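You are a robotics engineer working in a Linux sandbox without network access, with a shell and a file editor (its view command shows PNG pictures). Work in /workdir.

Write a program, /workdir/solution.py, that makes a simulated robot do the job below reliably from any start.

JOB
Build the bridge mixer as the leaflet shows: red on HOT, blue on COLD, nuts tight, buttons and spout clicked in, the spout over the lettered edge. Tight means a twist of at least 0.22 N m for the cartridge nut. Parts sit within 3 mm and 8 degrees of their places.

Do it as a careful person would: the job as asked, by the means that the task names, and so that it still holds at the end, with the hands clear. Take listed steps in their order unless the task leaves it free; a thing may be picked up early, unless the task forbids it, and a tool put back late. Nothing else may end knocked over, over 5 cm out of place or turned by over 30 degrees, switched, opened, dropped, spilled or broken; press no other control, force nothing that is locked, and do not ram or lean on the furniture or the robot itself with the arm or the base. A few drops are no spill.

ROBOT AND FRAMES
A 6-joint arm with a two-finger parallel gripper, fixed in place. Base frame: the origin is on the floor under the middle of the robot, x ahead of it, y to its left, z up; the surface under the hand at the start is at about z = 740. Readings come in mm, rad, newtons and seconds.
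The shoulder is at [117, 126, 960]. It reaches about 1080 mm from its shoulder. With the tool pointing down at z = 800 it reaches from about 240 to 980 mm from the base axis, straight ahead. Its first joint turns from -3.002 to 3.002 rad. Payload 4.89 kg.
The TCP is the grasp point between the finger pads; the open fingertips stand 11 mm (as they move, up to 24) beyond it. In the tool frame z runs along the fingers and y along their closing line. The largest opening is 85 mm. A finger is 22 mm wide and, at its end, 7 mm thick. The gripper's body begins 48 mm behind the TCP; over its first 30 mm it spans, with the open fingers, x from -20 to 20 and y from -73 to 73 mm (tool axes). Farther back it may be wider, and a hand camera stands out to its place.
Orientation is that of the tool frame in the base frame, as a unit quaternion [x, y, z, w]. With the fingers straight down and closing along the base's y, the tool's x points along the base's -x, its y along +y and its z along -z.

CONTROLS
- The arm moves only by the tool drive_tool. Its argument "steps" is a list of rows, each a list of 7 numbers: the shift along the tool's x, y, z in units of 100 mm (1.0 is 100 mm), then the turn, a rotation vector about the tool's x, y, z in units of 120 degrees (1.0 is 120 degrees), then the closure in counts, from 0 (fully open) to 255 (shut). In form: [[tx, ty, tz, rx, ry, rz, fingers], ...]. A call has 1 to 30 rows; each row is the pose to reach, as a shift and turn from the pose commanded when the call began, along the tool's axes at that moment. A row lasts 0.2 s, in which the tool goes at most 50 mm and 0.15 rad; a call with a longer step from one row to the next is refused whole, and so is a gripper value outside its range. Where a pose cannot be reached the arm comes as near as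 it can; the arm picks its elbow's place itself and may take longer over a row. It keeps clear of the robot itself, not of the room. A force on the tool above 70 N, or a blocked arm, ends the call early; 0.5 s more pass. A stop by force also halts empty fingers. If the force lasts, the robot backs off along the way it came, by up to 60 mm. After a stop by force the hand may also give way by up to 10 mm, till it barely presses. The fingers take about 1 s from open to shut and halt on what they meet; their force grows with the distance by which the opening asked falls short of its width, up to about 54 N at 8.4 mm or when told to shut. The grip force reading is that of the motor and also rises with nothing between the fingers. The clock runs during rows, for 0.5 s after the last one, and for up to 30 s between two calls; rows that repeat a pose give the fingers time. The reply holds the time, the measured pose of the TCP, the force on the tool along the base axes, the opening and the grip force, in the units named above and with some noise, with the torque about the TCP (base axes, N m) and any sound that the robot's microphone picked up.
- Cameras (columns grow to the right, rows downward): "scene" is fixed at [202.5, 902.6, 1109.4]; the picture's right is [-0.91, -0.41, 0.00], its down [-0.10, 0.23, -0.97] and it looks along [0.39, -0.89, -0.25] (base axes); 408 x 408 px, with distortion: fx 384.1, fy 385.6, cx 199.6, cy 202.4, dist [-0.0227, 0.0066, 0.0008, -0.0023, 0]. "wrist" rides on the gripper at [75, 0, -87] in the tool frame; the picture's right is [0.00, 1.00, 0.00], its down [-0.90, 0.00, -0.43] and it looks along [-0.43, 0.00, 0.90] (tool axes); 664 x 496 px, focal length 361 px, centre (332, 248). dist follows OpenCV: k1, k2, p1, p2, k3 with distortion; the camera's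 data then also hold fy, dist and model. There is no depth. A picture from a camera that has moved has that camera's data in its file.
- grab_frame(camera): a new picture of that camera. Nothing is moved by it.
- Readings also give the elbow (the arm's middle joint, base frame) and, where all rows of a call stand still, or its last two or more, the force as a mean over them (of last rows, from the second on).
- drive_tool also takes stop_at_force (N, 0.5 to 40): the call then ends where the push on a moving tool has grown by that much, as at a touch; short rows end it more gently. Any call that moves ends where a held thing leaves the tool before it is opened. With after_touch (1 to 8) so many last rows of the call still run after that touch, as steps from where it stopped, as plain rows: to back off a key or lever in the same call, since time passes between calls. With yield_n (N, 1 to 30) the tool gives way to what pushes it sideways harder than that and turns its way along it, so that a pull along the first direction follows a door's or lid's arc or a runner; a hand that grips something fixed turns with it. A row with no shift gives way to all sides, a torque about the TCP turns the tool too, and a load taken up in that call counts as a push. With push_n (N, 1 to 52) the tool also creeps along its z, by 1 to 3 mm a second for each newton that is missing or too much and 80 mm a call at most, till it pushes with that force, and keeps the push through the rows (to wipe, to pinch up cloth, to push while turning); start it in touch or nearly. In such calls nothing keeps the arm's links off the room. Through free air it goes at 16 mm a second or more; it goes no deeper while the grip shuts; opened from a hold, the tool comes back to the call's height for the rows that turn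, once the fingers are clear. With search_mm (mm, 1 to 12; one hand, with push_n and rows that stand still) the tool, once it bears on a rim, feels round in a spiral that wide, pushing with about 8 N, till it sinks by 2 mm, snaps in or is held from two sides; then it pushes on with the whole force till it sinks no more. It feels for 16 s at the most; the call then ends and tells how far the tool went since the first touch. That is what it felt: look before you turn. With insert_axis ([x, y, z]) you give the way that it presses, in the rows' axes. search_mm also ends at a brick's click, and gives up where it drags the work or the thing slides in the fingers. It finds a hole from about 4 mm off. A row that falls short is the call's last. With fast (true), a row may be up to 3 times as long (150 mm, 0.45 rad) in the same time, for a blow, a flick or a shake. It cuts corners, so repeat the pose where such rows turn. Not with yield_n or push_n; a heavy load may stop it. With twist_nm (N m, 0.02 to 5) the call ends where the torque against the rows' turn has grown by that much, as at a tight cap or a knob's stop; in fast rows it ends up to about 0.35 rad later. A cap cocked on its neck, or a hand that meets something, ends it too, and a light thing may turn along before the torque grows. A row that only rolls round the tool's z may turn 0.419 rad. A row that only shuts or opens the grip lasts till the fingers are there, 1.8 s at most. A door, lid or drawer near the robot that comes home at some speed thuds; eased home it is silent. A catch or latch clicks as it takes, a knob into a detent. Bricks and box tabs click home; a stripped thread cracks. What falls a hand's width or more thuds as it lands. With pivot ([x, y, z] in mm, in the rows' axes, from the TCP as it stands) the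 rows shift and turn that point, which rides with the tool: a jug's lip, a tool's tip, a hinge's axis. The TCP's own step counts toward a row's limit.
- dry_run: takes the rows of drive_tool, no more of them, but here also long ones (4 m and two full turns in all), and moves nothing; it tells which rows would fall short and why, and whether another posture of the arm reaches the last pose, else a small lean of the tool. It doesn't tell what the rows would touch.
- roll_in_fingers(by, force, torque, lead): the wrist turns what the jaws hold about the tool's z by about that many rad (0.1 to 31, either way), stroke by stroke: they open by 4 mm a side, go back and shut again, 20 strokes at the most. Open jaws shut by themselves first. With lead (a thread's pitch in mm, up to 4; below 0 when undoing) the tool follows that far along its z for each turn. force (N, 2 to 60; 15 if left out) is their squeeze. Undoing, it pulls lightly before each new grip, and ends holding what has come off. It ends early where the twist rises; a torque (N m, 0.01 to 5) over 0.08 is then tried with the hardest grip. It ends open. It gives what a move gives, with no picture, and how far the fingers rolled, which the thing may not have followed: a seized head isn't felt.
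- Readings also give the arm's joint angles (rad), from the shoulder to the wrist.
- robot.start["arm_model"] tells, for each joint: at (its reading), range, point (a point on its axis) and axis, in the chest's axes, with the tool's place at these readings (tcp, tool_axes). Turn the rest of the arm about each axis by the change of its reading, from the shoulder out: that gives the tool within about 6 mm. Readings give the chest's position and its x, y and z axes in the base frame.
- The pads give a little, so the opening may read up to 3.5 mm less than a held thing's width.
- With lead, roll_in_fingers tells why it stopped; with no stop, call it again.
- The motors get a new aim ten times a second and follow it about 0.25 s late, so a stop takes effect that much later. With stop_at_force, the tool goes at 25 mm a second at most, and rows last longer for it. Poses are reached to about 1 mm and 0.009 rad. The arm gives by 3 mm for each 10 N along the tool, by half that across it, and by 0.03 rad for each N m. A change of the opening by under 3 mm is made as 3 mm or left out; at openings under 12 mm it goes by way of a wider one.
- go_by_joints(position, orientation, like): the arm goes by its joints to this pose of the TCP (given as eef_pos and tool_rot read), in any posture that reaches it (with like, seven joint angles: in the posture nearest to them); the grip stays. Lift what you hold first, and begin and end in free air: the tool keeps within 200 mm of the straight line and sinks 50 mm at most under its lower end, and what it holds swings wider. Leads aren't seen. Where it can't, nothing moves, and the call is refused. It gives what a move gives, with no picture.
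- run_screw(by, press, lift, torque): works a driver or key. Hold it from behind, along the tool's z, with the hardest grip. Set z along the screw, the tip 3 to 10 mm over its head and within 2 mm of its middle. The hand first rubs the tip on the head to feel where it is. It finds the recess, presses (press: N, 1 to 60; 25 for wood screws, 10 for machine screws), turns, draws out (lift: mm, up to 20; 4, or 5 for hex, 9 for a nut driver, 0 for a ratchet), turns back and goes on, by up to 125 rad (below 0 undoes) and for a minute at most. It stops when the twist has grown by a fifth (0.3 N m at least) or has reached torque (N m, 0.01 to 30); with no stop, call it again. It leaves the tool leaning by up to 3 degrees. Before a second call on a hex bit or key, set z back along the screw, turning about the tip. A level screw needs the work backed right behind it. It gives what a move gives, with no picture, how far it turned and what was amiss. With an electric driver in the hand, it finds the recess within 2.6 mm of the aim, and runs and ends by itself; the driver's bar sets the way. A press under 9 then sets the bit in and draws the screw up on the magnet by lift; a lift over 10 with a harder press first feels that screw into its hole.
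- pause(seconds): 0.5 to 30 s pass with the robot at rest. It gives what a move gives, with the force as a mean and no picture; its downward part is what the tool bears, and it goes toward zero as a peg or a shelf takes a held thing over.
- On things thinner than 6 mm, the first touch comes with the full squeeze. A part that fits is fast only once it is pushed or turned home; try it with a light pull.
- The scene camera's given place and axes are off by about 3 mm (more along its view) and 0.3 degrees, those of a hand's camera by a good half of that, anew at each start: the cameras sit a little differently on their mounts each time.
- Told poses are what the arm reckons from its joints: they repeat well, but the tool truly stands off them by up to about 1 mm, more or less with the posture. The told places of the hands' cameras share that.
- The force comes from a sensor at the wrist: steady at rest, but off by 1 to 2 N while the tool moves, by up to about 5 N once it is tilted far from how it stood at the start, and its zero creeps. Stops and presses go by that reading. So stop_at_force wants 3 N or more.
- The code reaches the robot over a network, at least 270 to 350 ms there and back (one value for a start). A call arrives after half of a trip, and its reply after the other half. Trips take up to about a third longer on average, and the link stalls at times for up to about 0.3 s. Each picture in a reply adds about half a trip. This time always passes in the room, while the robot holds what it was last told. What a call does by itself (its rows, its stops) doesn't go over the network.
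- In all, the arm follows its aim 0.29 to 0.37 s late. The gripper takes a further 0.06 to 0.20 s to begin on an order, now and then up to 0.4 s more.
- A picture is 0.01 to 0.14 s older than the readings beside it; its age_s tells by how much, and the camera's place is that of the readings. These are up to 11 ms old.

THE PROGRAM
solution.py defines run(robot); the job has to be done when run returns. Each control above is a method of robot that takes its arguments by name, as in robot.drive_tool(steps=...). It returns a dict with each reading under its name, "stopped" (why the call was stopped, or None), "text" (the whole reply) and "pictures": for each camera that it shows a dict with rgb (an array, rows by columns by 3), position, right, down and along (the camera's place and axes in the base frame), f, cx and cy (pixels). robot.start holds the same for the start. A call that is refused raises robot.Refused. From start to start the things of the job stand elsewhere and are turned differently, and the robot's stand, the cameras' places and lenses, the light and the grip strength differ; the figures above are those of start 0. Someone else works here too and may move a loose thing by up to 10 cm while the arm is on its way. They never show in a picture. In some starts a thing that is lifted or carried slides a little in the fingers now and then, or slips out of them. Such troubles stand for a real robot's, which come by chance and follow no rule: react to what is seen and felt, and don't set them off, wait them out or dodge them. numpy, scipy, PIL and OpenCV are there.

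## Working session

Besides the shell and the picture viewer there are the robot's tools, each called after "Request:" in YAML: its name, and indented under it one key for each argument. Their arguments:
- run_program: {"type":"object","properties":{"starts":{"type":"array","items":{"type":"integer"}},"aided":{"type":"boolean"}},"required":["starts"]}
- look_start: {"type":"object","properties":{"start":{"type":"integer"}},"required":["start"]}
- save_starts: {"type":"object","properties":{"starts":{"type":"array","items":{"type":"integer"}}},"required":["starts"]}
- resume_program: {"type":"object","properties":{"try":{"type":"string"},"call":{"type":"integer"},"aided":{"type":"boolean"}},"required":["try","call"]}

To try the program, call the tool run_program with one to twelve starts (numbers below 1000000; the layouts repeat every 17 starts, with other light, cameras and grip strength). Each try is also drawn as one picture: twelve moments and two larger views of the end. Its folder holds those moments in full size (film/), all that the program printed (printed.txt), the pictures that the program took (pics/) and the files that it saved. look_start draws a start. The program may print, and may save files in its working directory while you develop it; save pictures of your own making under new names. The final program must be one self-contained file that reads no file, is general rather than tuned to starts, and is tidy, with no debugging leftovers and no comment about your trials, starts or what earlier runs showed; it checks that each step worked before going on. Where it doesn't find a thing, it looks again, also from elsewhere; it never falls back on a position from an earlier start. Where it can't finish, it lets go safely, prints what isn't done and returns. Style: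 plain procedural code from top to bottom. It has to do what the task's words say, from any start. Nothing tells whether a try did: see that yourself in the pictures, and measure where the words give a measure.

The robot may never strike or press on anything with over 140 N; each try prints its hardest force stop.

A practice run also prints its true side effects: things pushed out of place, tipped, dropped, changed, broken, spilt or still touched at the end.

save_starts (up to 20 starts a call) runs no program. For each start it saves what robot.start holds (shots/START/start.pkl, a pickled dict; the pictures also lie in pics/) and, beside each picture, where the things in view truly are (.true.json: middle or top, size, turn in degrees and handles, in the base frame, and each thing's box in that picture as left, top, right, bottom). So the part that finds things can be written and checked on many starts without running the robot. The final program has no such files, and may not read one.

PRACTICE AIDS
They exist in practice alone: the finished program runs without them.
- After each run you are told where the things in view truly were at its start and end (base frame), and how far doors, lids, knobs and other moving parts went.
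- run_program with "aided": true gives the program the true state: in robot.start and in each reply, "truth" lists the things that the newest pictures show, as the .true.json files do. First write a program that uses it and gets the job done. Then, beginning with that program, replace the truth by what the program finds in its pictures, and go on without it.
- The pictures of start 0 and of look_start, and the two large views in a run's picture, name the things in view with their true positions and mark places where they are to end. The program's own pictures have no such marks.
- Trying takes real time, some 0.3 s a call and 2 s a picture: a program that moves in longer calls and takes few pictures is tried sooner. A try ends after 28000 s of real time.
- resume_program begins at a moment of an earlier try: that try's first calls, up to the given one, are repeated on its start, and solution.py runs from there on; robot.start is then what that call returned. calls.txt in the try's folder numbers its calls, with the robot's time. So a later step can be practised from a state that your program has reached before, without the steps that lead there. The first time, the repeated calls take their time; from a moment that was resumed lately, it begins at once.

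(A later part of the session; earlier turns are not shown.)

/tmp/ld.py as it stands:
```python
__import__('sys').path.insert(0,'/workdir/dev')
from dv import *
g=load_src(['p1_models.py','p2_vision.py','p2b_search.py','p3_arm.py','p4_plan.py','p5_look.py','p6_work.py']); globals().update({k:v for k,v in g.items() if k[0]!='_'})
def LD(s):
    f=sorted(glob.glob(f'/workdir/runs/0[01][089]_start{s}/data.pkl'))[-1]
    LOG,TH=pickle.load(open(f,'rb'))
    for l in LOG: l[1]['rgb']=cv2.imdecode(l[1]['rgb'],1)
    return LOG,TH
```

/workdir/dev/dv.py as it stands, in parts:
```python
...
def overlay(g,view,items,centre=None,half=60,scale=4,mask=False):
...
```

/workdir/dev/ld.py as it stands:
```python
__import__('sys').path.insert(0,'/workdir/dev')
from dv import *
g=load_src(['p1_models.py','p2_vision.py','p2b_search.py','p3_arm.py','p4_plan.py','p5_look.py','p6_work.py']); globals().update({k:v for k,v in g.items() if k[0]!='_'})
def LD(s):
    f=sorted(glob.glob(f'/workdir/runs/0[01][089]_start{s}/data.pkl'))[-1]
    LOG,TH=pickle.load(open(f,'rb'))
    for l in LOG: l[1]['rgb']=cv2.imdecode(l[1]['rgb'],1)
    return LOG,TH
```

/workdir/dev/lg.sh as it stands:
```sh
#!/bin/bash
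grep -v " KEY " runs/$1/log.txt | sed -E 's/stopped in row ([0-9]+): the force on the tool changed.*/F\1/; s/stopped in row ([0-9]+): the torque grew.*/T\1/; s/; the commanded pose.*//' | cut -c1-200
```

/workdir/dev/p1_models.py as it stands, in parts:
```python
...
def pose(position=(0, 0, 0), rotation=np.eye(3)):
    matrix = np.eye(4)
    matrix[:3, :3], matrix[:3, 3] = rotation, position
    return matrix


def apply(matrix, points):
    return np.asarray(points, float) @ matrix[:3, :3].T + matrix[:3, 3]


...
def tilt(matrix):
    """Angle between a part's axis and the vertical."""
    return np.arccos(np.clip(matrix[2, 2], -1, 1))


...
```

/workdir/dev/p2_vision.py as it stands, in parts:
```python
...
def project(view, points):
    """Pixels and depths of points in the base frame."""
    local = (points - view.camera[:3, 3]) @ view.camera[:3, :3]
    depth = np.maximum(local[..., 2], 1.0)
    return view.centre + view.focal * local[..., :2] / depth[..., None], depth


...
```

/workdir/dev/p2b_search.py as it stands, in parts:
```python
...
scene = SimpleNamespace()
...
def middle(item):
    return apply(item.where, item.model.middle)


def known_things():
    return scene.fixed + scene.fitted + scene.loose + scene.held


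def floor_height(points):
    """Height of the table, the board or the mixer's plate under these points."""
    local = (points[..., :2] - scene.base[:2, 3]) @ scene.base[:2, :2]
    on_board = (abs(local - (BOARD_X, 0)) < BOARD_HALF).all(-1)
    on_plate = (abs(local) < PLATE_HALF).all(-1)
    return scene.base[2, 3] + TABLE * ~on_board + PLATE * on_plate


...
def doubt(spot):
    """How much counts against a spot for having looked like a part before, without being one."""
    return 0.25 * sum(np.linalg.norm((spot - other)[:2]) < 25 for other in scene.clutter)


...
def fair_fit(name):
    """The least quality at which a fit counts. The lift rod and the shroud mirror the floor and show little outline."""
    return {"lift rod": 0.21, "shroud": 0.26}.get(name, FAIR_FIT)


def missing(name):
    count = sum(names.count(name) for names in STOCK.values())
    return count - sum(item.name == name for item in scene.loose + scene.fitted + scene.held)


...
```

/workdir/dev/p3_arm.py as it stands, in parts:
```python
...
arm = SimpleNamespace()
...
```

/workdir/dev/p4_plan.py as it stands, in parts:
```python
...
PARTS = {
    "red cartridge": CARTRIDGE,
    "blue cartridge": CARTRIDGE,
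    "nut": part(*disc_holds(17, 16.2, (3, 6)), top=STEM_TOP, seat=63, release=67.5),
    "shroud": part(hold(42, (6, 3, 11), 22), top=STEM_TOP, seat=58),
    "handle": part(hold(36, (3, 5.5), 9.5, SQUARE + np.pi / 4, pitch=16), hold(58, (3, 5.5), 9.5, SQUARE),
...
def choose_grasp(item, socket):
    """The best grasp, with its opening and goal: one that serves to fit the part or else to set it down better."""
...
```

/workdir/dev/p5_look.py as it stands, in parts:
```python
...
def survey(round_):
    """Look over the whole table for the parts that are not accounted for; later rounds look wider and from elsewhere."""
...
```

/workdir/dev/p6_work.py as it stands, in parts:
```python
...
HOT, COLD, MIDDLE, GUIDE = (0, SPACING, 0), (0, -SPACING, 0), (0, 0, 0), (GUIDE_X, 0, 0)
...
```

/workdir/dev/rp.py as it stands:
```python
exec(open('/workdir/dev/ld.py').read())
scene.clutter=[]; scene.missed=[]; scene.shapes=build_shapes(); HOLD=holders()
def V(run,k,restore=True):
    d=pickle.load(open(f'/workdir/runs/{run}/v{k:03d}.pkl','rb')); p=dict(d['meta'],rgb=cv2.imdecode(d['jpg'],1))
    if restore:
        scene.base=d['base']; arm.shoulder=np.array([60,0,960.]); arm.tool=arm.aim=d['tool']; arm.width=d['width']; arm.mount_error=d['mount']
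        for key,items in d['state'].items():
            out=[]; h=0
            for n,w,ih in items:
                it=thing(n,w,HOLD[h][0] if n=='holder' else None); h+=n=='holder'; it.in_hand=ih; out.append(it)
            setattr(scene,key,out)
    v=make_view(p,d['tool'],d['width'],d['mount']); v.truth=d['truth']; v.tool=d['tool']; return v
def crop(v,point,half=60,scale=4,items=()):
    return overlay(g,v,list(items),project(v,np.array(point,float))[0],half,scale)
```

Request:
run_program:
  starts: [41,56,57,58,59,60,61,62,63,64,65,66]
  aided: true

```text
start 41: the program ran to its end; ended at 764 s after 370 calls; force stops 0; side effects: none; picture: runs/023_start41/film.png
truly, at the start (base frame, mm): red cartridge middle [603.0, -209.0, 775.0], turned 143.0 degrees; tap shroud middle [720.0, 440.0, 764.0], turned 159.0 degrees; cross handle middle [794.0, 351.0, 761.0], turned 160.0 degrees; blue cartridge middle [863.0, 131.0, 787.0], turned -48.0 degrees; tap shroud middle [940.0, -9.0, 769.0], turned -32.0 degrees; cross handle middle [803.0, -224.0, 761.0], turned -106.0 degrees; flow limiter middle [814.0, -148.0, 760.0], turned -172.0 degrees; spout ring middle [911.0, 332.0, 760.0], turned 1.0 degrees; lift rod middle [935.0, -115.0, 793.0], turned -90.0 degrees; cartridge nut middle [668.0, 245.0, 760.0], turned -137.0 degrees; red button middle [940.0, 83.0, 758.0], turned 83.0 degrees; cartridge nut middle [675.0, -263.0, 757.0], turned -115.0 degrees; blue button middle [930.0, 158.0, 758.0], turned -132.0 degrees; swan-neck spout middle [880.0, 446.0, 758.0], turned 91.0 degrees; mixer base middle [760.0, 85.0, 789.0], turned -90.0 degrees; mixer board middle [810.0, 85.0, 758.0], turned -90.0 degrees
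truly, at the end (base frame, mm): tap shroud middle [760.0, 9.0, 827.0], turned 79.0 degrees; cross handle middle [761.0, 164.0, 855.0], turned 90.0 degrees; tap shroud middle [760.0, 164.0, 827.0], turned -26.0 degrees; cross handle middle [760.0, 8.0, 855.0], turned 180.0 degrees; spout ring middle [760.0, 86.0, 818.0], turned 41.0 degrees; lift rod middle [794.0, 86.0, 815.0], turned -44.0 degrees; red button middle [760.0, 164.0, 871.0], turned 80.0 degrees; blue button middle [760.0, 8.0, 871.0], turned -125.0 degrees; swan-neck spout middle [724.0, 86.0, 870.0], turned -90.0 degrees; mixer base middle [760.0, 86.0, 789.0], turned -90.0 degrees; mixer board middle [810.0, 85.0, 758.0], turned -90.0 degrees; mixer leaflet middle [1091.0, 95.0, 873.0], turned -90.0 degrees
The mixer is built.

start 56: the program ran to its end; ended at 833 s after 404 calls; force stops 0; side effects: none; picture: runs/023_start56/film.png
truly, at the start (base frame, mm): red cartridge middle [595.0, -242.0, 753.0], turned -88.0 degrees; tap shroud middle [672.0, 350.0, 769.0], turned -166.0 degrees; cross handle middle [775.0, 448.0, 749.0], turned 135.0 degrees; blue cartridge middle [942.0, 242.0, 787.0], turned -40.0 degrees; cross handle middle [896.0, -265.0, 757.0], turned -111.0 degrees; flow limiter middle [846.0, -183.0, 760.0], turned -18.0 degrees; spout ring middle [856.0, 391.0, 760.0], turned 87.0 degrees; lift rod middle [935.0, -115.0, 793.0], turned -90.0 degrees; cartridge nut middle [597.0, 202.0, 748.0], turned -106.0 degrees; red button middle [904.0, 124.0, 758.0], turned 136.0 degrees; cartridge nut middle [734.0, -268.0, 755.0], turned -149.0 degrees; blue button middle [932.0, 199.0, 758.0], turned 6.0 degrees; swan-neck spout middle [938.0, 336.0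, 819.0], turned 0.0 degrees
truly, at the end (base frame, mm): tap shroud middle [760.0, 163.0, 827.0], turned -160.0 degrees; cross handle middle [760.0, 163.0, 855.0], turned 90.0 degrees; tap shroud middle [760.0, 6.0, 827.0], turned -175.0 degrees; cross handle middle [760.0, 7.0, 855.0], turned -179.0 degrees; spout ring middle [760.0, 85.0, 818.0], turned 116.0 degrees; lift rod middle [794.0, 85.0, 815.0], turned 150.0 degrees; red button middle [760.0, 163.0, 871.0], turned 129.0 degrees; blue button middle [760.0, 7.0, 871.0], turned 0.0 degrees; swan-neck spout middle [724.0, 85.0, 870.0], turned -91.0 degrees; mixer base middle [760.0, 85.0, 789.0], turned -90.0 degrees; mixer board middle [810.0, 85.0, 758.0], turned -90.0 degrees; mixer leaflet middle [1090.0, 87.0, 873.0], turned -92.0 degrees
limiter: the grasp missed
The mixer is built.

start 57: the program ran to its end; ended at 944 s after 433 calls; force stops 0; side effects: none; picture: runs/023_start57/film.png
truly, at the start (base frame, mm): red cartridge middle [619.0, -270.0, 787.0], turned 23.0 degrees; tap shroud middle [544.0, 387.0, 763.0], turned -16.0 degrees; cross handle middle [685.0, 347.0, 761.0], turned 24.0 degrees; blue cartridge middle [748.0, 54.0, 787.0], turned 159.0 degrees; tap shroud middle [773.0, -153.0, 769.0], turned -16.0 degrees; cross handle middle [698.0, -281.0, 761.0], turned 174.0 degrees; flow limiter middle [814.0, -237.0, 760.0], turned -18.0 degrees; spout ring middle [780.0, 263.0, 760.0], turned 171.0 degrees; lift rod middle [835.0, -165.0, 793.0], turned -90.0 degrees; cartridge nut middle [530.0, 253.0, 757.0], turned -95.0 degrees; red button middle [798.0, 1.0, 758.0], turned 77.0 degrees; cartridge nut middle [590.0, -220.0, 760.0], turned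 -81.0 degrees; blue button middle [822.0, 175.0, 758.0], turned -16.0 degrees; swan-neck spout middle [865.0, 356.0, 758.0], turned 25.0 degrees
truly, at the end (base frame, mm): tap shroud middle [660.0, -43.0, 827.0], turned 30.0 degrees; cross handle middle [660.0, 113.0, 855.0], turned 0.0 degrees; tap shroud middle [660.0, 113.0, 827.0], turned 7.0 degrees; cross handle middle [660.0, -43.0, 855.0], turned -180.0 degrees; spout ring middle [660.0, 35.0, 818.0], turned 112.0 degrees; lift rod middle [694.0, 35.0, 815.0], turned -90.0 degrees; red button middle [660.0, 113.0, 871.0], turned 79.0 degrees; blue button middle [660.0, -43.0, 871.0], turned -8.0 degrees; swan-neck spout middle [624.0, 35.0, 870.0], turned -90.0 degrees; mixer base middle [660.0, 35.0, 789.0], turned -90.0 degrees; mixer board middle [710.0, 35.0, 758.0], turned -90.0 degrees; mixer leaflet middle [991.0, 0.0, 873.0], turned -88.0 degrees
limiter: stopped in row 11: the held thing left the tool; the commanded pose is now the measured one
The mixer is built.

start 58: the program ran to its end; ended at 842 s after 388 calls; force stops 0; side effects: none; picture: runs/023_start58/film.png
truly, at the start (base frame, mm): red cartridge middle [603.0, -209.0, 775.0], turned 143.0 degrees; tap shroud middle [720.0, 440.0, 764.0], turned 159.0 degrees; cross handle middle [794.0, 351.0, 761.0], turned 161.0 degrees; blue cartridge middle [863.0, 131.0, 787.0], turned -48.0 degrees; tap shroud middle [940.0, -9.0, 769.0], turned -31.0 degrees; cross handle middle [803.0, -224.0, 761.0], turned -106.0 degrees; flow limiter middle [814.0, -148.0, 760.0], turned -171.0 degrees; spout ring middle [911.0, 332.0, 760.0], turned 1.0 degrees; lift rod middle [935.0, -115.0, 793.0], turned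 -90.0 degrees; cartridge nut middle [668.0, 245.0, 760.0], turned -136.0 degrees; red button middle [940.0, 83.0, 758.0], turned 83.0 degrees; cartridge nut middle [675.0, -263.0, 757.0], turned -115.0 degrees; blue button middle [930.0, 158.0, 758.0], turned -132.0 degrees; swan-neck spout middle [880.0, 447.0, 758.0], turned 91.0 degrees; mixer base middle [760.0, 85.0, 789.0], turned -90.0 degrees; mixer board middle [810.0, 85.0, 758.0], turned -90.0 degrees
truly, at the end (base frame, mm): tap shroud middle [760.0, 7.0, 827.0], turned 20.0 degrees; cross handle middle [761.0, 163.0, 855.0], turned 90.0 degrees; tap shroud middle [760.0, 163.0, 827.0], turned -15.0 degrees; cross handle middle [761.0, 7.0, 855.0], turned 180.0 degrees; spout ring middle [760.0, 85.0, 818.0], turned 34.0 degrees; lift rod middle [794.0, 85.0, 815.0], turned -89.0 degrees; red button middle [760.0, 163.0, 871.0], turned 89.0 degrees; blue button middle [760.0, 7.0, 871.0], turned -138.0 degrees; swan-neck spout middle [724.0, 85.0, 870.0], turned -89.0 degrees; mixer base middle [760.0, 85.0, 789.0], turned -90.0 degrees; mixer board middle [810.0, 85.0, 758.0], turned -90.0 degrees; mixer leaflet middle [1091.0, 95.0, 873.0], turned -90.0 degrees
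shroud: it has been moved
The mixer is built.

start 59: the program ran to its end; ended at 820 s after 386 calls; force stops 0; side effects: none; picture: runs/023_start59/film.png
truly, at the start (base frame, mm): red cartridge middle [626.0, -83.0, 787.0], turned -84.0 degrees; tap shroud middle [589.0, 409.0, 764.0], turned -83.0 degrees; cross handle middle [723.0, 397.0, 761.0], turned -160.0 degrees; blue cartridge middle [879.0, 199.0, 787.0], turned 60.0 degrees; tap shroud middle [815.0, 70.0, 769.0], turned 97.0 degrees; cross handle middle [780.0, -208.0, 761.0], turned 176.0 degrees; flow limiter middle [908.0, -198.0, 760.0], turned -174.0 degrees; spout ring middle [835.0, 387.0, 760.0], turned -99.0 degrees; lift rod middle [885.0, -115.0, 793.0], turned -90.0 degrees; cartridge nut middle [563.0, 244.0, 748.0], turned 131.0 degrees; red button middle [804.0, 175.0, 758.0], turned 118.0 degrees; cartridge nut middle [589.0, -149.0, 755.0], turned -120.0 degrees; blue button middle [844.0, 17.0, 758.0], turned 137.0 degrees; swan-neck spout middle [903.0, 440.0, 758.0], turned -132.0 degrees; mixer base middle [710.0, 85.0, 789.0], turned -90.0 degrees; mixer board middle [760.0, 85.0, 758.0], turned -90.0 degrees
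truly, at the end (base frame, mm): tap shroud middle [711.0, 8.0, 827.0], turned -85.0 degrees; cross handle middle [710.0, 164.0, 855.0], turned 180.0 degrees; tap shroud middle [710.0, 163.0, 827.0], turned 95.0 degrees; cross handle middle [711.0, 7.0, 855.0], turned -180.0 degrees; spout ring middle [710.0, 86.0, 818.0], turned -69.0 degrees; lift rod middle [744.0, 85.0, 815.0], turned -90.0 degrees; red button middle [710.0, 163.0, 871.0], turned 114.0 degrees; blue button middle [710.0, 7.0, 871.0], turned 145.0 degrees; swan-neck spout middle [674.0, 86.0, 870.0], turned -91.0 degrees; mixer base middle [710.0, 85.0, 789.0], turned -90.0 degrees; mixer board middle [760.0, 85.0, 758.0], turned -90.0 degrees; mixer leaflet middle [1045.0, 106.0, 873.0], turned -90.0 degrees
The mixer is built.

start 60: the program ran to its end; ended at 667 s after 237 calls; force stops 0; side effects: none; picture: runs/023_start60/film.png
truly, at the start (base frame, mm): red cartridge middle [670.0, -296.0, 787.0], turned 151.0 degrees; tap shroud middle [693.0, 364.0, 769.0], turned 84.0 degrees; cross handle middle [771.0, 365.0, 761.0], turned -74.0 degrees; blue cartridge middle [885.0, -16.0, 787.0], turned -127.0 degrees; tap shroud middle [932.0, 126.0, 769.0], turned 62.0 degrees; cross handle middle [785.0, -255.0, 761.0], turned -60.0 degrees; flow limiter middle [908.0, -241.0, 760.0], turned -176.0 degrees; spout ring middle [848.0, 406.0, 748.0], turned 111.0 degrees; lift rod middle [935.0, -165.0, 793.0], turned -90.0 degrees; cartridge nut middle [617.0, 184.0, 748.0], turned -101.0 degrees; red button middle [920.0, 39.0, 758.0], turned 100.0 degrees; cartridge nut middle [636.0, -156.0, 755.0], turned 168.0 degrees; blue button middle [826.0, 247.0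, 758.0], turned 35.0 degrees; swan-neck spout middle [1014.0, 311.0, 759.0], turned 134.0 degrees
truly, at the end (base frame, mm): red cartridge middle [760.0, 113.0, 835.0], turned -90.0 degrees; tap shroud middle [693.0, 364.0, 769.0], turned 84.0 degrees; cross handle middle [771.0, 365.0, 761.0], turned -74.0 degrees; blue cartridge middle [760.0, -43.0, 835.0], turned 180.0 degrees; tap shroud middle [932.0, 126.0, 769.0], turned 62.0 degrees; cross handle middle [785.0, -255.0, 761.0], turned -60.0 degrees; flow limiter middle [908.0, -241.0, 760.0], turned -176.0 degrees; spout ring middle [848.0, 406.0, 748.0], turned 111.0 degrees; lift rod middle [935.0, -165.0, 793.0], turned -90.0 degrees; cartridge nut middle [760.0, 113.0, 823.0], turned -107.0 degrees; red button middle [920.0, 39.0, 758.0], turned 100.0 degrees; cartridge nut middle [636.0, -156.0, 755.0], turned 167.0 degrees; blue button middle [826.0, 247.0, 758.0], turned 35.0 degrees; swan-neck spout middle [1014.0, 311.0, 759.0], turned 134.0 degrees; mixer base middle [760.0, 35.0, 789.0], turned -90.0 degrees; mixer board middle [810.0, 35.0, 758.0], turned -90.0 degrees
nut: it cannot be grasped where it is
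nut: it cannot be grasped where it is
nut: it cannot be grasped where it is
nut: it cannot be grasped where it is
nut: it cannot be grasped where it is
nut: it cannot be grasped where it is
nut: it cannot be grasped where it is
nut: it cannot be grasped where it is
nut: it cannot be grasped where it is
nut: it cannot be grasped where it is
nut: it cannot be grasped where it is
Not done: nut, shroud, shroud, handle, handle, red button, blue button, limiter, ring, lift rod, spout

start 61: the program ran to its end; ended at 812 s after 392 calls; force stops 0; side effects: none; picture: runs/023_start61/film.png
truly, at the start (base frame, mm): red cartridge middle [644.0, -101.0, 787.0], turned 9.0 degrees; tap shroud middle [574.0, 362.0, 769.0], turned -57.0 degrees; cross handle middle [724.0, 345.0, 761.0], turned -109.0 degrees; blue cartridge middle [772.0, 206.0, 787.0], turned -140.0 degrees; tap shroud middle [769.0, -33.0, 769.0], turned 177.0 degrees; cross handle middle [813.0, -198.0, 761.0], turned 178.0 degrees; flow limiter middle [888.0, -160.0, 748.0], turned -91.0 degrees; spout ring middle [787.0, 433.0, 756.0], turned -28.0 degrees; lift rod middle [835.0, -115.0, 793.0], turned -90.0 degrees; cartridge nut middle [504.0, 309.0, 748.0], turned -33.0 degrees; red button middle [801.0, 30.0, 758.0], turned -156.0 degrees; cartridge nut middle [596.0, -263.0, 756.0], turned 122.0 degrees; blue button middle [801.0, 308.0, 758.0], turned -5.0 degrees; swan-neck spout middle [671.0, 456.0, 760.0], turned 90.0 degrees; mixer base middle [660.0, 85.0, 789.0], turned -90.0 degrees; mixer board middle [710.0, 85.0, 758.0], turned -90.0 degrees
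truly, at the end (base frame, mm): tap shroud middle [659.0, 163.0, 827.0], turned -70.0 degrees; cross handle middle [659.0, 164.0, 855.0], turned -180.0 degrees; tap shroud middle [659.0, 8.0, 827.0], turned 180.0 degrees; cross handle middle [660.0, 7.0, 855.0], turned 90.0 degrees; spout ring middle [659.0, 84.0, 818.0], turned -32.0 degrees; lift rod middle [694.0, 85.0, 815.0], turned -89.0 degrees; red button middle [659.0, 163.0, 871.0], turned -147.0 degrees; blue button middle [660.0, 7.0, 871.0], turned -87.0 degrees; swan-neck spout middle [623.0, 86.0, 870.0], turned -91.0 degrees; mixer base middle [660.0, 85.0, 789.0], turned -90.0 degrees; mixer board middle [710.0, 85.0, 758.0], turned -90.0 degrees; mixer leaflet middle [985.0, 85.0, 873.0], turned -90.0 degrees
The mixer is built.

start 62: the program ran to its end; ended at 951 s after 433 calls; force stops 0; side effects: none; picture: runs/023_start62/film.png
truly, at the start (base frame, mm): red cartridge middle [688.0, -356.0, 775.0], turned -55.0 degrees; tap shroud middle [675.0, 323.0, 762.0], turned -144.0 degrees; cross handle middle [909.0, 260.0, 761.0], turned 163.0 degrees; blue cartridge middle [914.0, 124.0, 787.0], turned -55.0 degrees; tap shroud middle [985.0, -142.0, 769.0], turned 51.0 degrees; cross handle middle [837.0, -369.0, 753.0], turned 103.0 degrees; spout ring middle [954.0, 334.0, 756.0], turned 95.0 degrees; lift rod middle [985.0, -215.0, 793.0], turned -90.0 degrees; cartridge nut middle [657.0, -91.0, 748.0], turned 70.0 degrees; red button middle [933.0, -234.0, 758.0], turned 77.0 degrees; cartridge nut middle [659.0, -281.0, 748.0], turned -164.0 degrees; blue button middle [946.0, 41.0, 758.0], turned -45.0 degrees; swan-neck spout middle [1050.0, 308.0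, 754.0], turned 134.0 degrees; mixer base middle [810.0, -15.0, 789.0], turned -90.0 degrees
truly, at the end (base frame, mm): tap shroud middle [809.0, -93.0, 827.0], turned -141.0 degrees; cross handle middle [810.0, 63.0, 855.0], turned 90.0 degrees; tap shroud middle [810.0, 63.0, 827.0], turned 75.0 degrees; cross handle middle [811.0, -93.0, 855.0], turned 0.0 degrees; spout ring middle [810.0, -15.0, 818.0], turned -39.0 degrees; lift rod middle [844.0, -15.0, 815.0], turned -89.0 degrees; red button middle [810.0, 63.0, 871.0], turned 100.0 degrees; blue button middle [810.0, -93.0, 871.0], turned -54.0 degrees; swan-neck spout middle [774.0, -15.0, 870.0], turned -90.0 degrees; mixer base middle [810.0, -15.0, 789.0], turned -90.0 degrees; mixer board middle [860.0, -15.0, 758.0], turned -90.0 degrees; mixer leaflet middle [1144.0, -18.0, 873.0], turned -92.0 degrees
handle: it slipped out
handle: stopped in row 6: the held thing left the tool; the commanded pose is now the measured one
The mixer is built.

start 63: the program ran to its end; ended at 882 s after 413 calls; force stops 0; side effects: none; picture: runs/023_start63/film.png
truly, at the start (base frame, mm): red cartridge middle [667.0, -86.0, 787.0], turned 45.0 degrees; tap shroud middle [632.0, 455.0, 763.0], turned -49.0 degrees; cross handle middle [787.0, 466.0, 761.0], turned -23.0 degrees; blue cartridge middle [885.0, 122.0, 787.0], turned 174.0 degrees; tap shroud middle [935.0, 53.0, 769.0], turned 45.0 degrees; cross handle middle [942.0, -211.0, 758.0], turned 170.0 degrees; flow limiter middle [844.0, -120.0, 760.0], turned -172.0 degrees; spout ring middle [843.0, 365.0, 760.0], turned 38.0 degrees; lift rod middle [935.0, -65.0, 793.0], turned -90.0 degrees; cartridge nut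 middle [619.0, 341.0, 748.0], turned -83.0 degrees; red button middle [824.0, -54.0, 758.0], turned 33.0 degrees; cartridge nut middle [729.0, -100.0, 760.0], turned -72.0 degrees; blue button middle [922.0, 262.0, 758.0], turned -178.0 degrees; swan-neck spout middle [962.0, 477.0, 758.0], turned 59.0 degrees
truly, at the end (base frame, mm): tap shroud middle [760.0, 57.0, 827.0], turned -53.0 degrees; cross handle middle [760.0, 213.0, 855.0], turned -90.0 degrees; tap shroud middle [759.0, 213.0, 827.0], turned 38.0 degrees; cross handle middle [760.0, 57.0, 855.0], turned -180.0 degrees; spout ring middle [760.0, 136.0, 818.0], turned 63.0 degrees; lift rod middle [794.0, 136.0, 815.0], turned -90.0 degrees; red button middle [760.0, 213.0, 871.0], turned 33.0 degrees; blue button middle [760.0, 57.0, 871.0], turned 177.0 degrees; swan-neck spout middle [724.0, 135.0, 870.0], turned -89.0 degrees; mixer base middle [760.0, 135.0, 789.0], turned -90.0 degrees; mixer board middle [810.0, 135.0, 758.0], turned -90.0 degrees; mixer leaflet middle [1090.0, 159.0, 873.0], turned -89.0 degrees
nut: the grasp missed
The mixer is built.

start 64: the program ran to its end; ended at 951 s after 429 calls; force stops 0; side effects: none; picture: runs/023_start64/film.png
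truly, at the start (base frame, mm): red cartridge middle [551.0, -251.0, 775.0], turned 94.0 degrees; tap shroud middle [637.0, 388.0, 764.0], turned -170.0 degrees; cross handle middle [801.0, 351.0, 761.0], turned 13.0 degrees; blue cartridge middle [894.0, 130.0, 787.0], turned 79.0 degrees; tap shroud middle [863.0, -82.0, 769.0], turned -19.0 degrees; cross handle middle [738.0, -233.0, 761.0], turned 180.0 degrees; flow limiter middle [791.0, -224.0, 760.0], turned 82.0 degrees; spout ring middle [823.0, 274.0, 760.0], turned -59.0 degrees; lift rod middle [885.0, -165.0, 793.0], turned -90.0 degrees; cartridge nut middle [618.0, 165.0, 760.0], turned 69.0 degrees; red button middle [801.0, -108.0, 758.0], turned -162.0 degrees; cartridge nut middle [623.0, -293.0, 760.0], turned 79.0 degrees; blue button middle [901.0, 63.0, 758.0], turned 174.0 degrees; swan-neck spout middle [935.0, 379.0, 757.0], turned 11.0 degrees
truly, at the end (base frame, mm): tap shroud middle [710.0, 114.0, 827.0], turned -77.0 degrees; cross handle middle [710.0, 113.0, 855.0], turned 0.0 degrees; tap shroud middle [710.0, -43.0, 827.0], turned -55.0 degrees; cross handle middle [709.0, -43.0, 855.0], turned 178.0 degrees; spout ring middle [710.0, 36.0, 818.0], turned -108.0 degrees; lift rod middle [744.0, 35.0, 815.0], turned -90.0 degrees; red button middle [710.0, 113.0, 871.0], turned -143.0 degrees; blue button middle [710.0, -43.0, 871.0], turned 169.0 degrees; swan-neck spout middle [673.0, 35.0, 870.0], turned -89.0 degrees; mixer base middle [710.0, 35.0, 789.0], turned -90.0 degrees; mixer board middle [760.0, 35.0, 758.0], turned -90.0 degrees; mixer leaflet middle [1040.0, 51.0, 873.0], turned -88.0 degrees
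shroud: it does not go in
limiter: stopped in row 7: the held thing left the tool; the commanded pose is now the measured one
spout: stopped in row 16: the held thing left the tool; the commanded pose is now the measured one
The mixer is built.

start 65: the program ran to its end; ended at 882 s after 407 calls; force stops 0; side effects: none; picture: runs/023_start65/film.png
truly, at the start (base frame, mm): red cartridge middle [518.0, -102.0, 775.0], turned 162.0 degrees; tap shroud middle [600.0, 415.0, 757.0], turned -11.0 degrees; cross handle middle [706.0, 322.0, 761.0], turned 179.0 degrees; blue cartridge middle [842.0, 186.0, 787.0], turned 23.0 degrees; tap shroud middle [777.0, 99.0, 769.0], turned 158.0 degrees; cross handle middle [879.0, -284.0, 757.0], turned 167.0 degrees; flow limiter middle [896.0, -194.0, 748.0], turned 98.0 degrees; spout ring middle [830.0, 387.0, 755.0], turned 51.0 degrees; lift rod middle [835.0, -165.0, 793.0], turned -90.0 degrees; cartridge nut middle [539.0, 220.0, 755.0], turned -105.0 degrees; red button middle [808.0, -105.0, 758.0], turned 20.0 degrees; cartridge nut middle [513.0, -261.0, 748.0], turned 59.0 degrees; blue button middle [767.0, 203.0, 758.0], turned -143.0 degrees; swan-neck spout middle [731.0, 410.0, 759.0], turned 90.0 degrees
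truly, at the end (base frame, mm): tap shroud middle [659.0, -43.0, 827.0], turned -92.0 degrees; cross handle middle [660.0, 113.0, 855.0], turned 90.0 degrees; tap shroud middle [660.0, 113.0, 827.0], turned 149.0 degrees; cross handle middle [660.0, -43.0, 855.0], turned 180.0 degrees; spout ring middle [659.0, 36.0, 818.0], turned 85.0 degrees; lift rod middle [694.0, 35.0, 815.0], turned -90.0 degrees; red button middle [660.0, 113.0, 871.0], turned 27.0 degrees; blue button middle [660.0, -43.0, 871.0], turned -178.0 degrees; swan-neck spout middle [623.0, 35.0, 870.0], turned -90.0 degrees; mixer base middle [660.0, 35.0, 789.0], turned -90.0 degrees; mixer board middle [710.0, 35.0, 758.0], turned -90.0 degrees; mixer leaflet middle [992.0, 53.0, 873.0], turned -89.0 degrees
The mixer is built.

start 66: the program ran to its end; ended at 798 s after 375 calls; force stops 0; side effects: none; picture: runs/023_start66/film.png
truly, at the start (base frame, mm): red cartridge middle [623.0, -192.0, 787.0], turned 129.0 degrees; tap shroud middle [606.0, 378.0, 769.0], turned -169.0 degrees; cross handle middle [783.0, 362.0, 761.0], turned 76.0 degrees; blue cartridge middle [816.0, 200.0, 787.0], turned -23.0 degrees; tap shroud middle [851.0, -27.0, 769.0], turned -90.0 degrees; cross handle middle [883.0, -225.0, 761.0], turned -55.0 degrees; flow limiter middle [722.0, -148.0, 760.0], turned -4.0 degrees; spout ring middle [787.0, 444.0, 748.0], turned 159.0 degrees; lift rod middle [885.0, -115.0, 793.0], turned -90.0 degrees; cartridge nut middle [575.0, 268.0, 748.0], turned 123.0 degrees; red button middle [900.0, -79.0, 758.0], turned 91.0 degrees; cartridge nut middle [615.0, -263.0, 757.0], turned 67.0 degrees; blue button middle [850.0, 309.0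, 758.0], turned -114.0 degrees; swan-neck spout middle [902.0, 444.0, 756.0], turned 61.0 degrees; mixer base middle [710.0, 85.0, 789.0], turned -90.0 degrees; mixer board middle [760.0, 85.0, 758.0], turned -90.0 degrees
truly, at the end (base frame, mm): tap shroud middle [710.0, 7.0, 827.0], turned 133.0 degrees; cross handle middle [710.0, 164.0, 855.0], turned 0.0 degrees; tap shroud middle [710.0, 163.0, 827.0], turned -73.0 degrees; cross handle middle [711.0, 7.0, 855.0], turned -90.0 degrees; spout ring middle [710.0, 85.0, 818.0], turned -69.0 degrees; lift rod middle [744.0, 85.0, 815.0], turned -90.0 degrees; red button middle [710.0, 163.0, 871.0], turned 85.0 degrees; blue button middle [710.0, 7.0, 871.0], turned -107.0 degrees; swan-neck spout middle [673.0, 85.0, 870.0], turned -90.0 degrees; mixer base middle [710.0, 85.0, 789.0], turned -90.0 degrees; mixer board middle [760.0, 85.0, 758.0], turned -90.0 degrees; mixer leaflet middle [1039.0, 85.0, 873.0], turned -89.0 degrees
The mixer is built.
```

```bash
cd /workdir && export OMP_NUM_THREADS=1 OPENBLAS_NUM_THREADS=1; bash dev/lg.sh 023_start60 | awk '/done nut/{f=1} f' | head -8 | cut -c1-150; bash dev/lg.sh 023_start60 | head -1; echo; bash dev/lg.sh 020_start43 | awk '/done nut/{f=1} f' | head -8 | cut -c1-150; echo; bash dev/lg.sh 023_start64 | grep -B22 -A16 "does not go in" | grep -v "base shift\|by hand" | cut -c1-170
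```

```text
 393 p64 ===== done nut
 401 p66 inspect nut 0.69 0.69 0.69 moved (-0.1 0.3 0.6) ERR(0.8 -1.1 0.4) tilt 25/25
 401 p66 TROUBLE it cannot be grasped where it is
 418 p67 follow 0.69 0.67 (-0.2 0.1 0.0) 2
 425 p69 inspect nut 0.71 0.72 0.72 moved (0.1 -0.1 -0.2) ERR(0.9 -1.3 0.2) tilt 25/25
 425 p69 TROUBLE it cannot be grasped where it is
 442 p70 follow 0.68 0.69 (0.3 -0.2 0.0) 2
 449 p72 inspect nut 0.73 0.73 0.73 moved (-0.1 -0.0 0.1) ERR(0.8 -1.3 0.2) tilt 25/25
  32 p10 base (760.6 34.4 753.3) mount (-1.0 -1.3 4.3) leaflet (994.0 34.8 741.3)

 254 p38 ===== done nut
 262 p40 inspect nut 0.66 0.66 0.66 moved (0.1 0.1 0.1) ERR(0.1 -0.5 -0.9) tilt 25/25
 262 p40 grasp direct w34 p0 l25 o16 (636.1 -156.5 754.1)
 266 p41 near nut 0.65 0.67 moved (-0.0 0.1 -0.1) ERR(0.1 -0.4 -1.0) tilt 25/25
 269 p41 in (0.1 0.2 0.3) None
 271 p41 width 33.50 34
 273 p41 lifted (-0.2 0.3 -0.8) 33.50 None
 276 p42 hold w33.5 q0.61 ERR(-1.1 -0.4 -0.1) tilt 0/0 firm (0.0 0.0 0.0)(0.0 -0.1 0.0) q0.61 slid (0.1 0.0 -0.3)(0.0 -0.9 0.0) q0.61 

 377 p47 inspect shroud 0.36 0.38 0.38 moved (-0.4 -0.1 0.9) ERR(0.0 1.2 -0.4) tilt 0/0
 377 p47 grasp direct w42 p0 l0 o16 (863.0 -80.8 768.6)
 382 p48 near shroud 0.54 0.36 moved (-0.2 -0.0 -0.0) ERR(-0.2 1.2 -0.4) tilt 0/0
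 386 p48 in (0.5 0.0 0.1) None
 388 p48 width 41.60 42
 391 p48 lifted (-0.3 0.0 -0.4) 41.60 None
 394 p49 hold w40.8 q0.07 ERR(-0.5 0.8 3.6) tilt 0/0 firm (-0.0 0.0 0.0)(-0.0 -0.0 -0.0) q0.07 slid (1.0 0.0 3.0)(-0.0 -2.2 -0.1) q0.50 SLID
 397 p49 above (0.2 -0.6 -0.4)
 401 p49 lowered 15.76 (0.2 0.3) (-0.8 -0.7 0.2) F2
 417 p49 TEXT ['the tool went since the first touch: [0.3, -1.0, -1.3]']
 417 p49 STOP stopped in row 3: it sank and bears again, or is held from two sides
 417 p49 searched 5.03 (0.1 -0.9)
 418 p49 lowered 5.03 (0.3 -0.7) (0.4 -0.4 0.3) F1
 424 p49 TEXT ['the tool went since the first touch: [-1.5, -0.2, -0.1]']
 424 p49 STOP stopped in row 3: it sank and bears again, or is held from two sides
 424 p49 searched 4.92 (-0.9 -0.9)
 426 p49 lowered 4.92 (-0.9 -0.9) (0.0 -0.3 1.1) F1
 431 p49 TEXT ['the tool went since the first touch: [1.5, 1.1, 0.0]']
 431 p49 STOP stopped in row 3: it sank and bears again, or is held from two sides
 431 p49 searched 4.92 (0.4 0.1)
 431 p49 TROUBLE it does not go in
 439 p51 hold w40.8 q0.10 ERR(-2.2 1.2 5.1) tilt 0/1 firm (0.4 -0.0 0.2)(0.0 0.2 0.0) q0.18 slid (-0.5 -0.0 3.3)(0.0 -0.5 0.1) q0.50 SLID
 442 p51 set down (0.4 -0.7 1.5) F2
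 448 p52 follow 0.59 0.58 (-0.1 -0.1 -0.0) 2
 456 p54 inspect shroud 0.57 0.58 0.58 moved (-0.5 -0.3 0.7) ERR(-0.5 0.6 -0.4) tilt 25/26
 456 p54 grasp direct w42 p0 l25 o16 (636.5 389.6 763.6)
 462 p55 near shroud 0.49 0.58 moved (0.4 -0.3 0.3) ERR(-0.1 0.4 -0.1) tilt 26/26
 465 p55 in (0.3 0.3 -0.2) None
 467 p55 width 41.20 42
 470 p55 lifted (0.4 -0.2 0.1) 41.20 None
 475 p56 hold w41.2 q0.25 ERR(-0.6 0.6 0.5) tilt 0/1 firm (0.3 -0.0 0.3)(-0.0 -0.3 -0.0) q0.42 slid (0.1 0.0 0.5)(-0.0 -0.6 -0.0) q0.45 
 478 p56 above (-0.1 0.2 -0.1)
 483 p56 lowered 0.01 (0.1 0.0) (0.1 0.1 0.8) F3
 485 p57 sits shroud 0.47 (0.4 0.5 0.2) 0.16 0.00 moved (-0.1 0.6 0.2) ERR(-1.0 0.8 -0.1) tilt 0/0
```

```bash
cd /workdir && export OMP_NUM_THREADS=1 OPENBLAS_NUM_THREADS=1; bash dev/lg.sh 023_start60 | grep -E "stock|inspect|TROUBLE|done" | head -12 | cut -c1-150; cat > /tmp/t6.py <<'E'
exec(open('/workdir/dev/rp.py').read())
import collections
v=V('023_start60',66)
arm.shoulder=np.array(pickle.load(open('/workdir/shots/0/start.pkl','rb'))['arm_model']['point'][0])+(0,0,960.1)
item=[i for i in scene.loose if i.name=='nut'][0]
print([(i.name,middle(i).round()) for i in known_things() if np.linalg.norm(middle(i)-middle(item))<200])
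socket=scene.base@pose(COLD)
print(choose_grasp(item,socket))
cv2.imwrite('/tmp/o.png',overlay(g,v,[(i.model,i.where) for i in scene.loose],project(v,middle(item))[0],150,2))
E
python3 /tmp/t6.py
```

```text
  94 p25 stock missing [] real 595
 209 p49 stock missing [] real 693
 235 p51 inspect red cartridge 0.57 0.50 0.57 moved (-0.3 -0.2 0.5) ERR(0.4 -0.6 1.3) tilt 0/0 yaw+2
 264 p54 ===== done red cartridge
 271 p56 inspect blue cartridge 0.62 0.60 0.62 moved (-0.0 0.3 -0.2) ERR(0.7 -0.5 1.3) tilt 0/0 yaw-1
 297 p59 ===== done blue cartridge
 305 p61 inspect nut 0.70 0.71 0.71 moved (-0.5 -0.0 0.8) ERR(0.7 -0.4 1.3) tilt 0/0
 393 p64 ===== done nut
 401 p66 inspect nut 0.69 0.69 0.69 moved (-0.1 0.3 0.6) ERR(0.8 -1.1 0.4) tilt 25/25
 401 p66 TROUBLE it cannot be grasped where it is
 425 p69 inspect nut 0.71 0.72 0.72 moved (0.1 -0.1 -0.2) ERR(0.9 -1.3 0.2) tilt 25/25
 425 p69 TROUBLE it cannot be grasped where it is
[('holder', array([ 700., -166.,  759.])), ('blue cartridge', array([761., -43., 838.])), ('nut', array([ 637., -157.,  755.])), ('spout', array([ 626., -114.,  791.])), ('handle', array([ 785., -256.,  762.]))]
None
```

View /tmp/o.png

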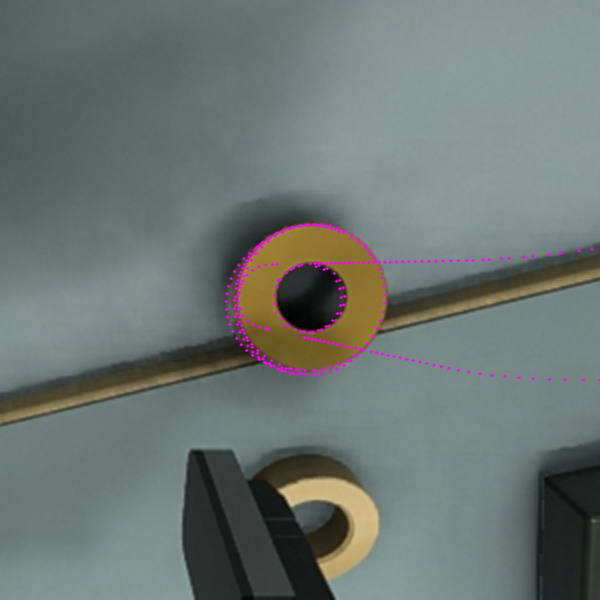

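```bash
cd /workdir && export OMP_NUM_THREADS=1 OPENBLAS_NUM_THREADS=1; cat > dev/svy.py <<'E'
# replay of the first survey: svy.py [-v] <run dirs>
exec(open('/workdir/dev/rp.py').read())
import sys,time
TN={'nut': 'cartridge nut', 'shroud': 'tap shroud', 'handle': 'cross handle', 'limiter': 'flow limiter', 'ring': 'spout ring', 'spout': 'swan-neck spout'}
for n in ('note','note_fit','note_hold','note_stock'): g[n]=lambda *a:None
verbose='-v' in sys.argv
_admit=g['admit']
def err(name,where):
    c=[np.linalg.norm(apply(where,scene.shapes[name].middle)-t['centre']) for t in TR if t['name']==TN.get(name,name)]
    return min(c+[999])
def admit(fits):
    for merit,fit,name,where in sorted(fits,key=lambda e:-e[0]):
        H=apply(where,scene.shapes[name].hull); e=err(name,where)
        if fit>0.85*fair_fit(name) and e>8 or verbose and name in('spout','nut'):
            print('   ','FALSE' if e>8 else 'true ',name,'merit %.2f fit %.2f'%(merit,fit),apply(where,scene.shapes[name].middle).round(),'err %d tilt %d gap %.1f'%(e,np.degrees(tilt(where)),(H[:,2]-floor_height(H)).min()))
    _admit(fits)
g['admit']=admit
for run in [a for a in sys.argv[1:] if a!='-v']:
    views=[V(run,k) for k in range(11,26)]; TR=[t for v in views for t in v.truth]
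    scene.loose=[];scene.clutter=[]; t0=time.process_time()
    g['views_of']=lambda shots:views
    survey(0)
    print(run,'missing',[n for n in PARTS if missing(n)],'bad',[(i.name,round(err(i.name,i.where))) for i in scene.loose if err(i.name,i.where)>5],'doubted',[(i.name,doubt(middle(i))) for i in scene.loose if doubt(middle(i))],'%ds'%(time.process_time()-t0),flush=True)
E
python3 dev/svy.py -v 023_start60
```

```text
    true  nut merit 0.97 fit 0.66 [ 637. -157.  755.] err 1 tilt 24 gap -1.0
    true  nut merit 0.96 fit 0.80 [618. 184. 749.] err 1 tilt 1 gap -1.3
    FALSE spout merit 0.68 fit 0.37 [ 626. -114.  791.] err 576 tilt 18 gap -17.0
    true  spout merit 0.66 fit 0.52 [1016.  311.  762.] err 3 tilt 97 gap 0.8
    FALSE spout merit 0.44 fit 0.29 [611. 207. 800.] err 418 tilt 16 gap -16.6
    FALSE nut merit 0.31 fit 0.18 [1060.  360.  753.] err 476 tilt 84 gap -6.4
    FALSE spout merit 0.28 fit 0.26 [690.  95. 787.] err 390 tilt 31 gap -54.9
    FALSE spout merit 0.20 fit 0.17 [641. 281. 814.] err 378 tilt 19 gap -6.6
    FALSE nut merit 0.15 fit 0.13 [657.  92. 754.] err 100 tilt 76 gap -17.8
    FALSE nut merit 0.14 fit 0.12 [651. 286. 768.] err 109 tilt 80 gap -1.9
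    FALSE ring merit 0.63 fit 0.34 [1052.  332.  762.] err 217 tilt 49 gap 1.7
    FALSE handle merit 0.58 fit 0.29 [1046.  337.  764.] err 276 tilt 39 gap 3.0
    FALSE ring merit 0.57 fit 0.28 [692. 366. 770.] err 162 tilt 17 gap 4.2
    FALSE shroud merit 0.49 fit 0.25 [847. 401. 760.] err 159 tilt 153 gap -1.0
    FALSE shroud merit 0.43 fit 0.23 [1005.  276.  765.] err 167 tilt 40 gap -3.2
    FALSE ring merit 0.41 fit 0.30 [973. 306. 765.] err 160 tilt 44 gap -2.0
023_start60 missing [] bad [('spout', 576)] doubted [('blue cartridge', np.float64(0.25)), ('red cartridge', np.float64(0.5))] 66s
```

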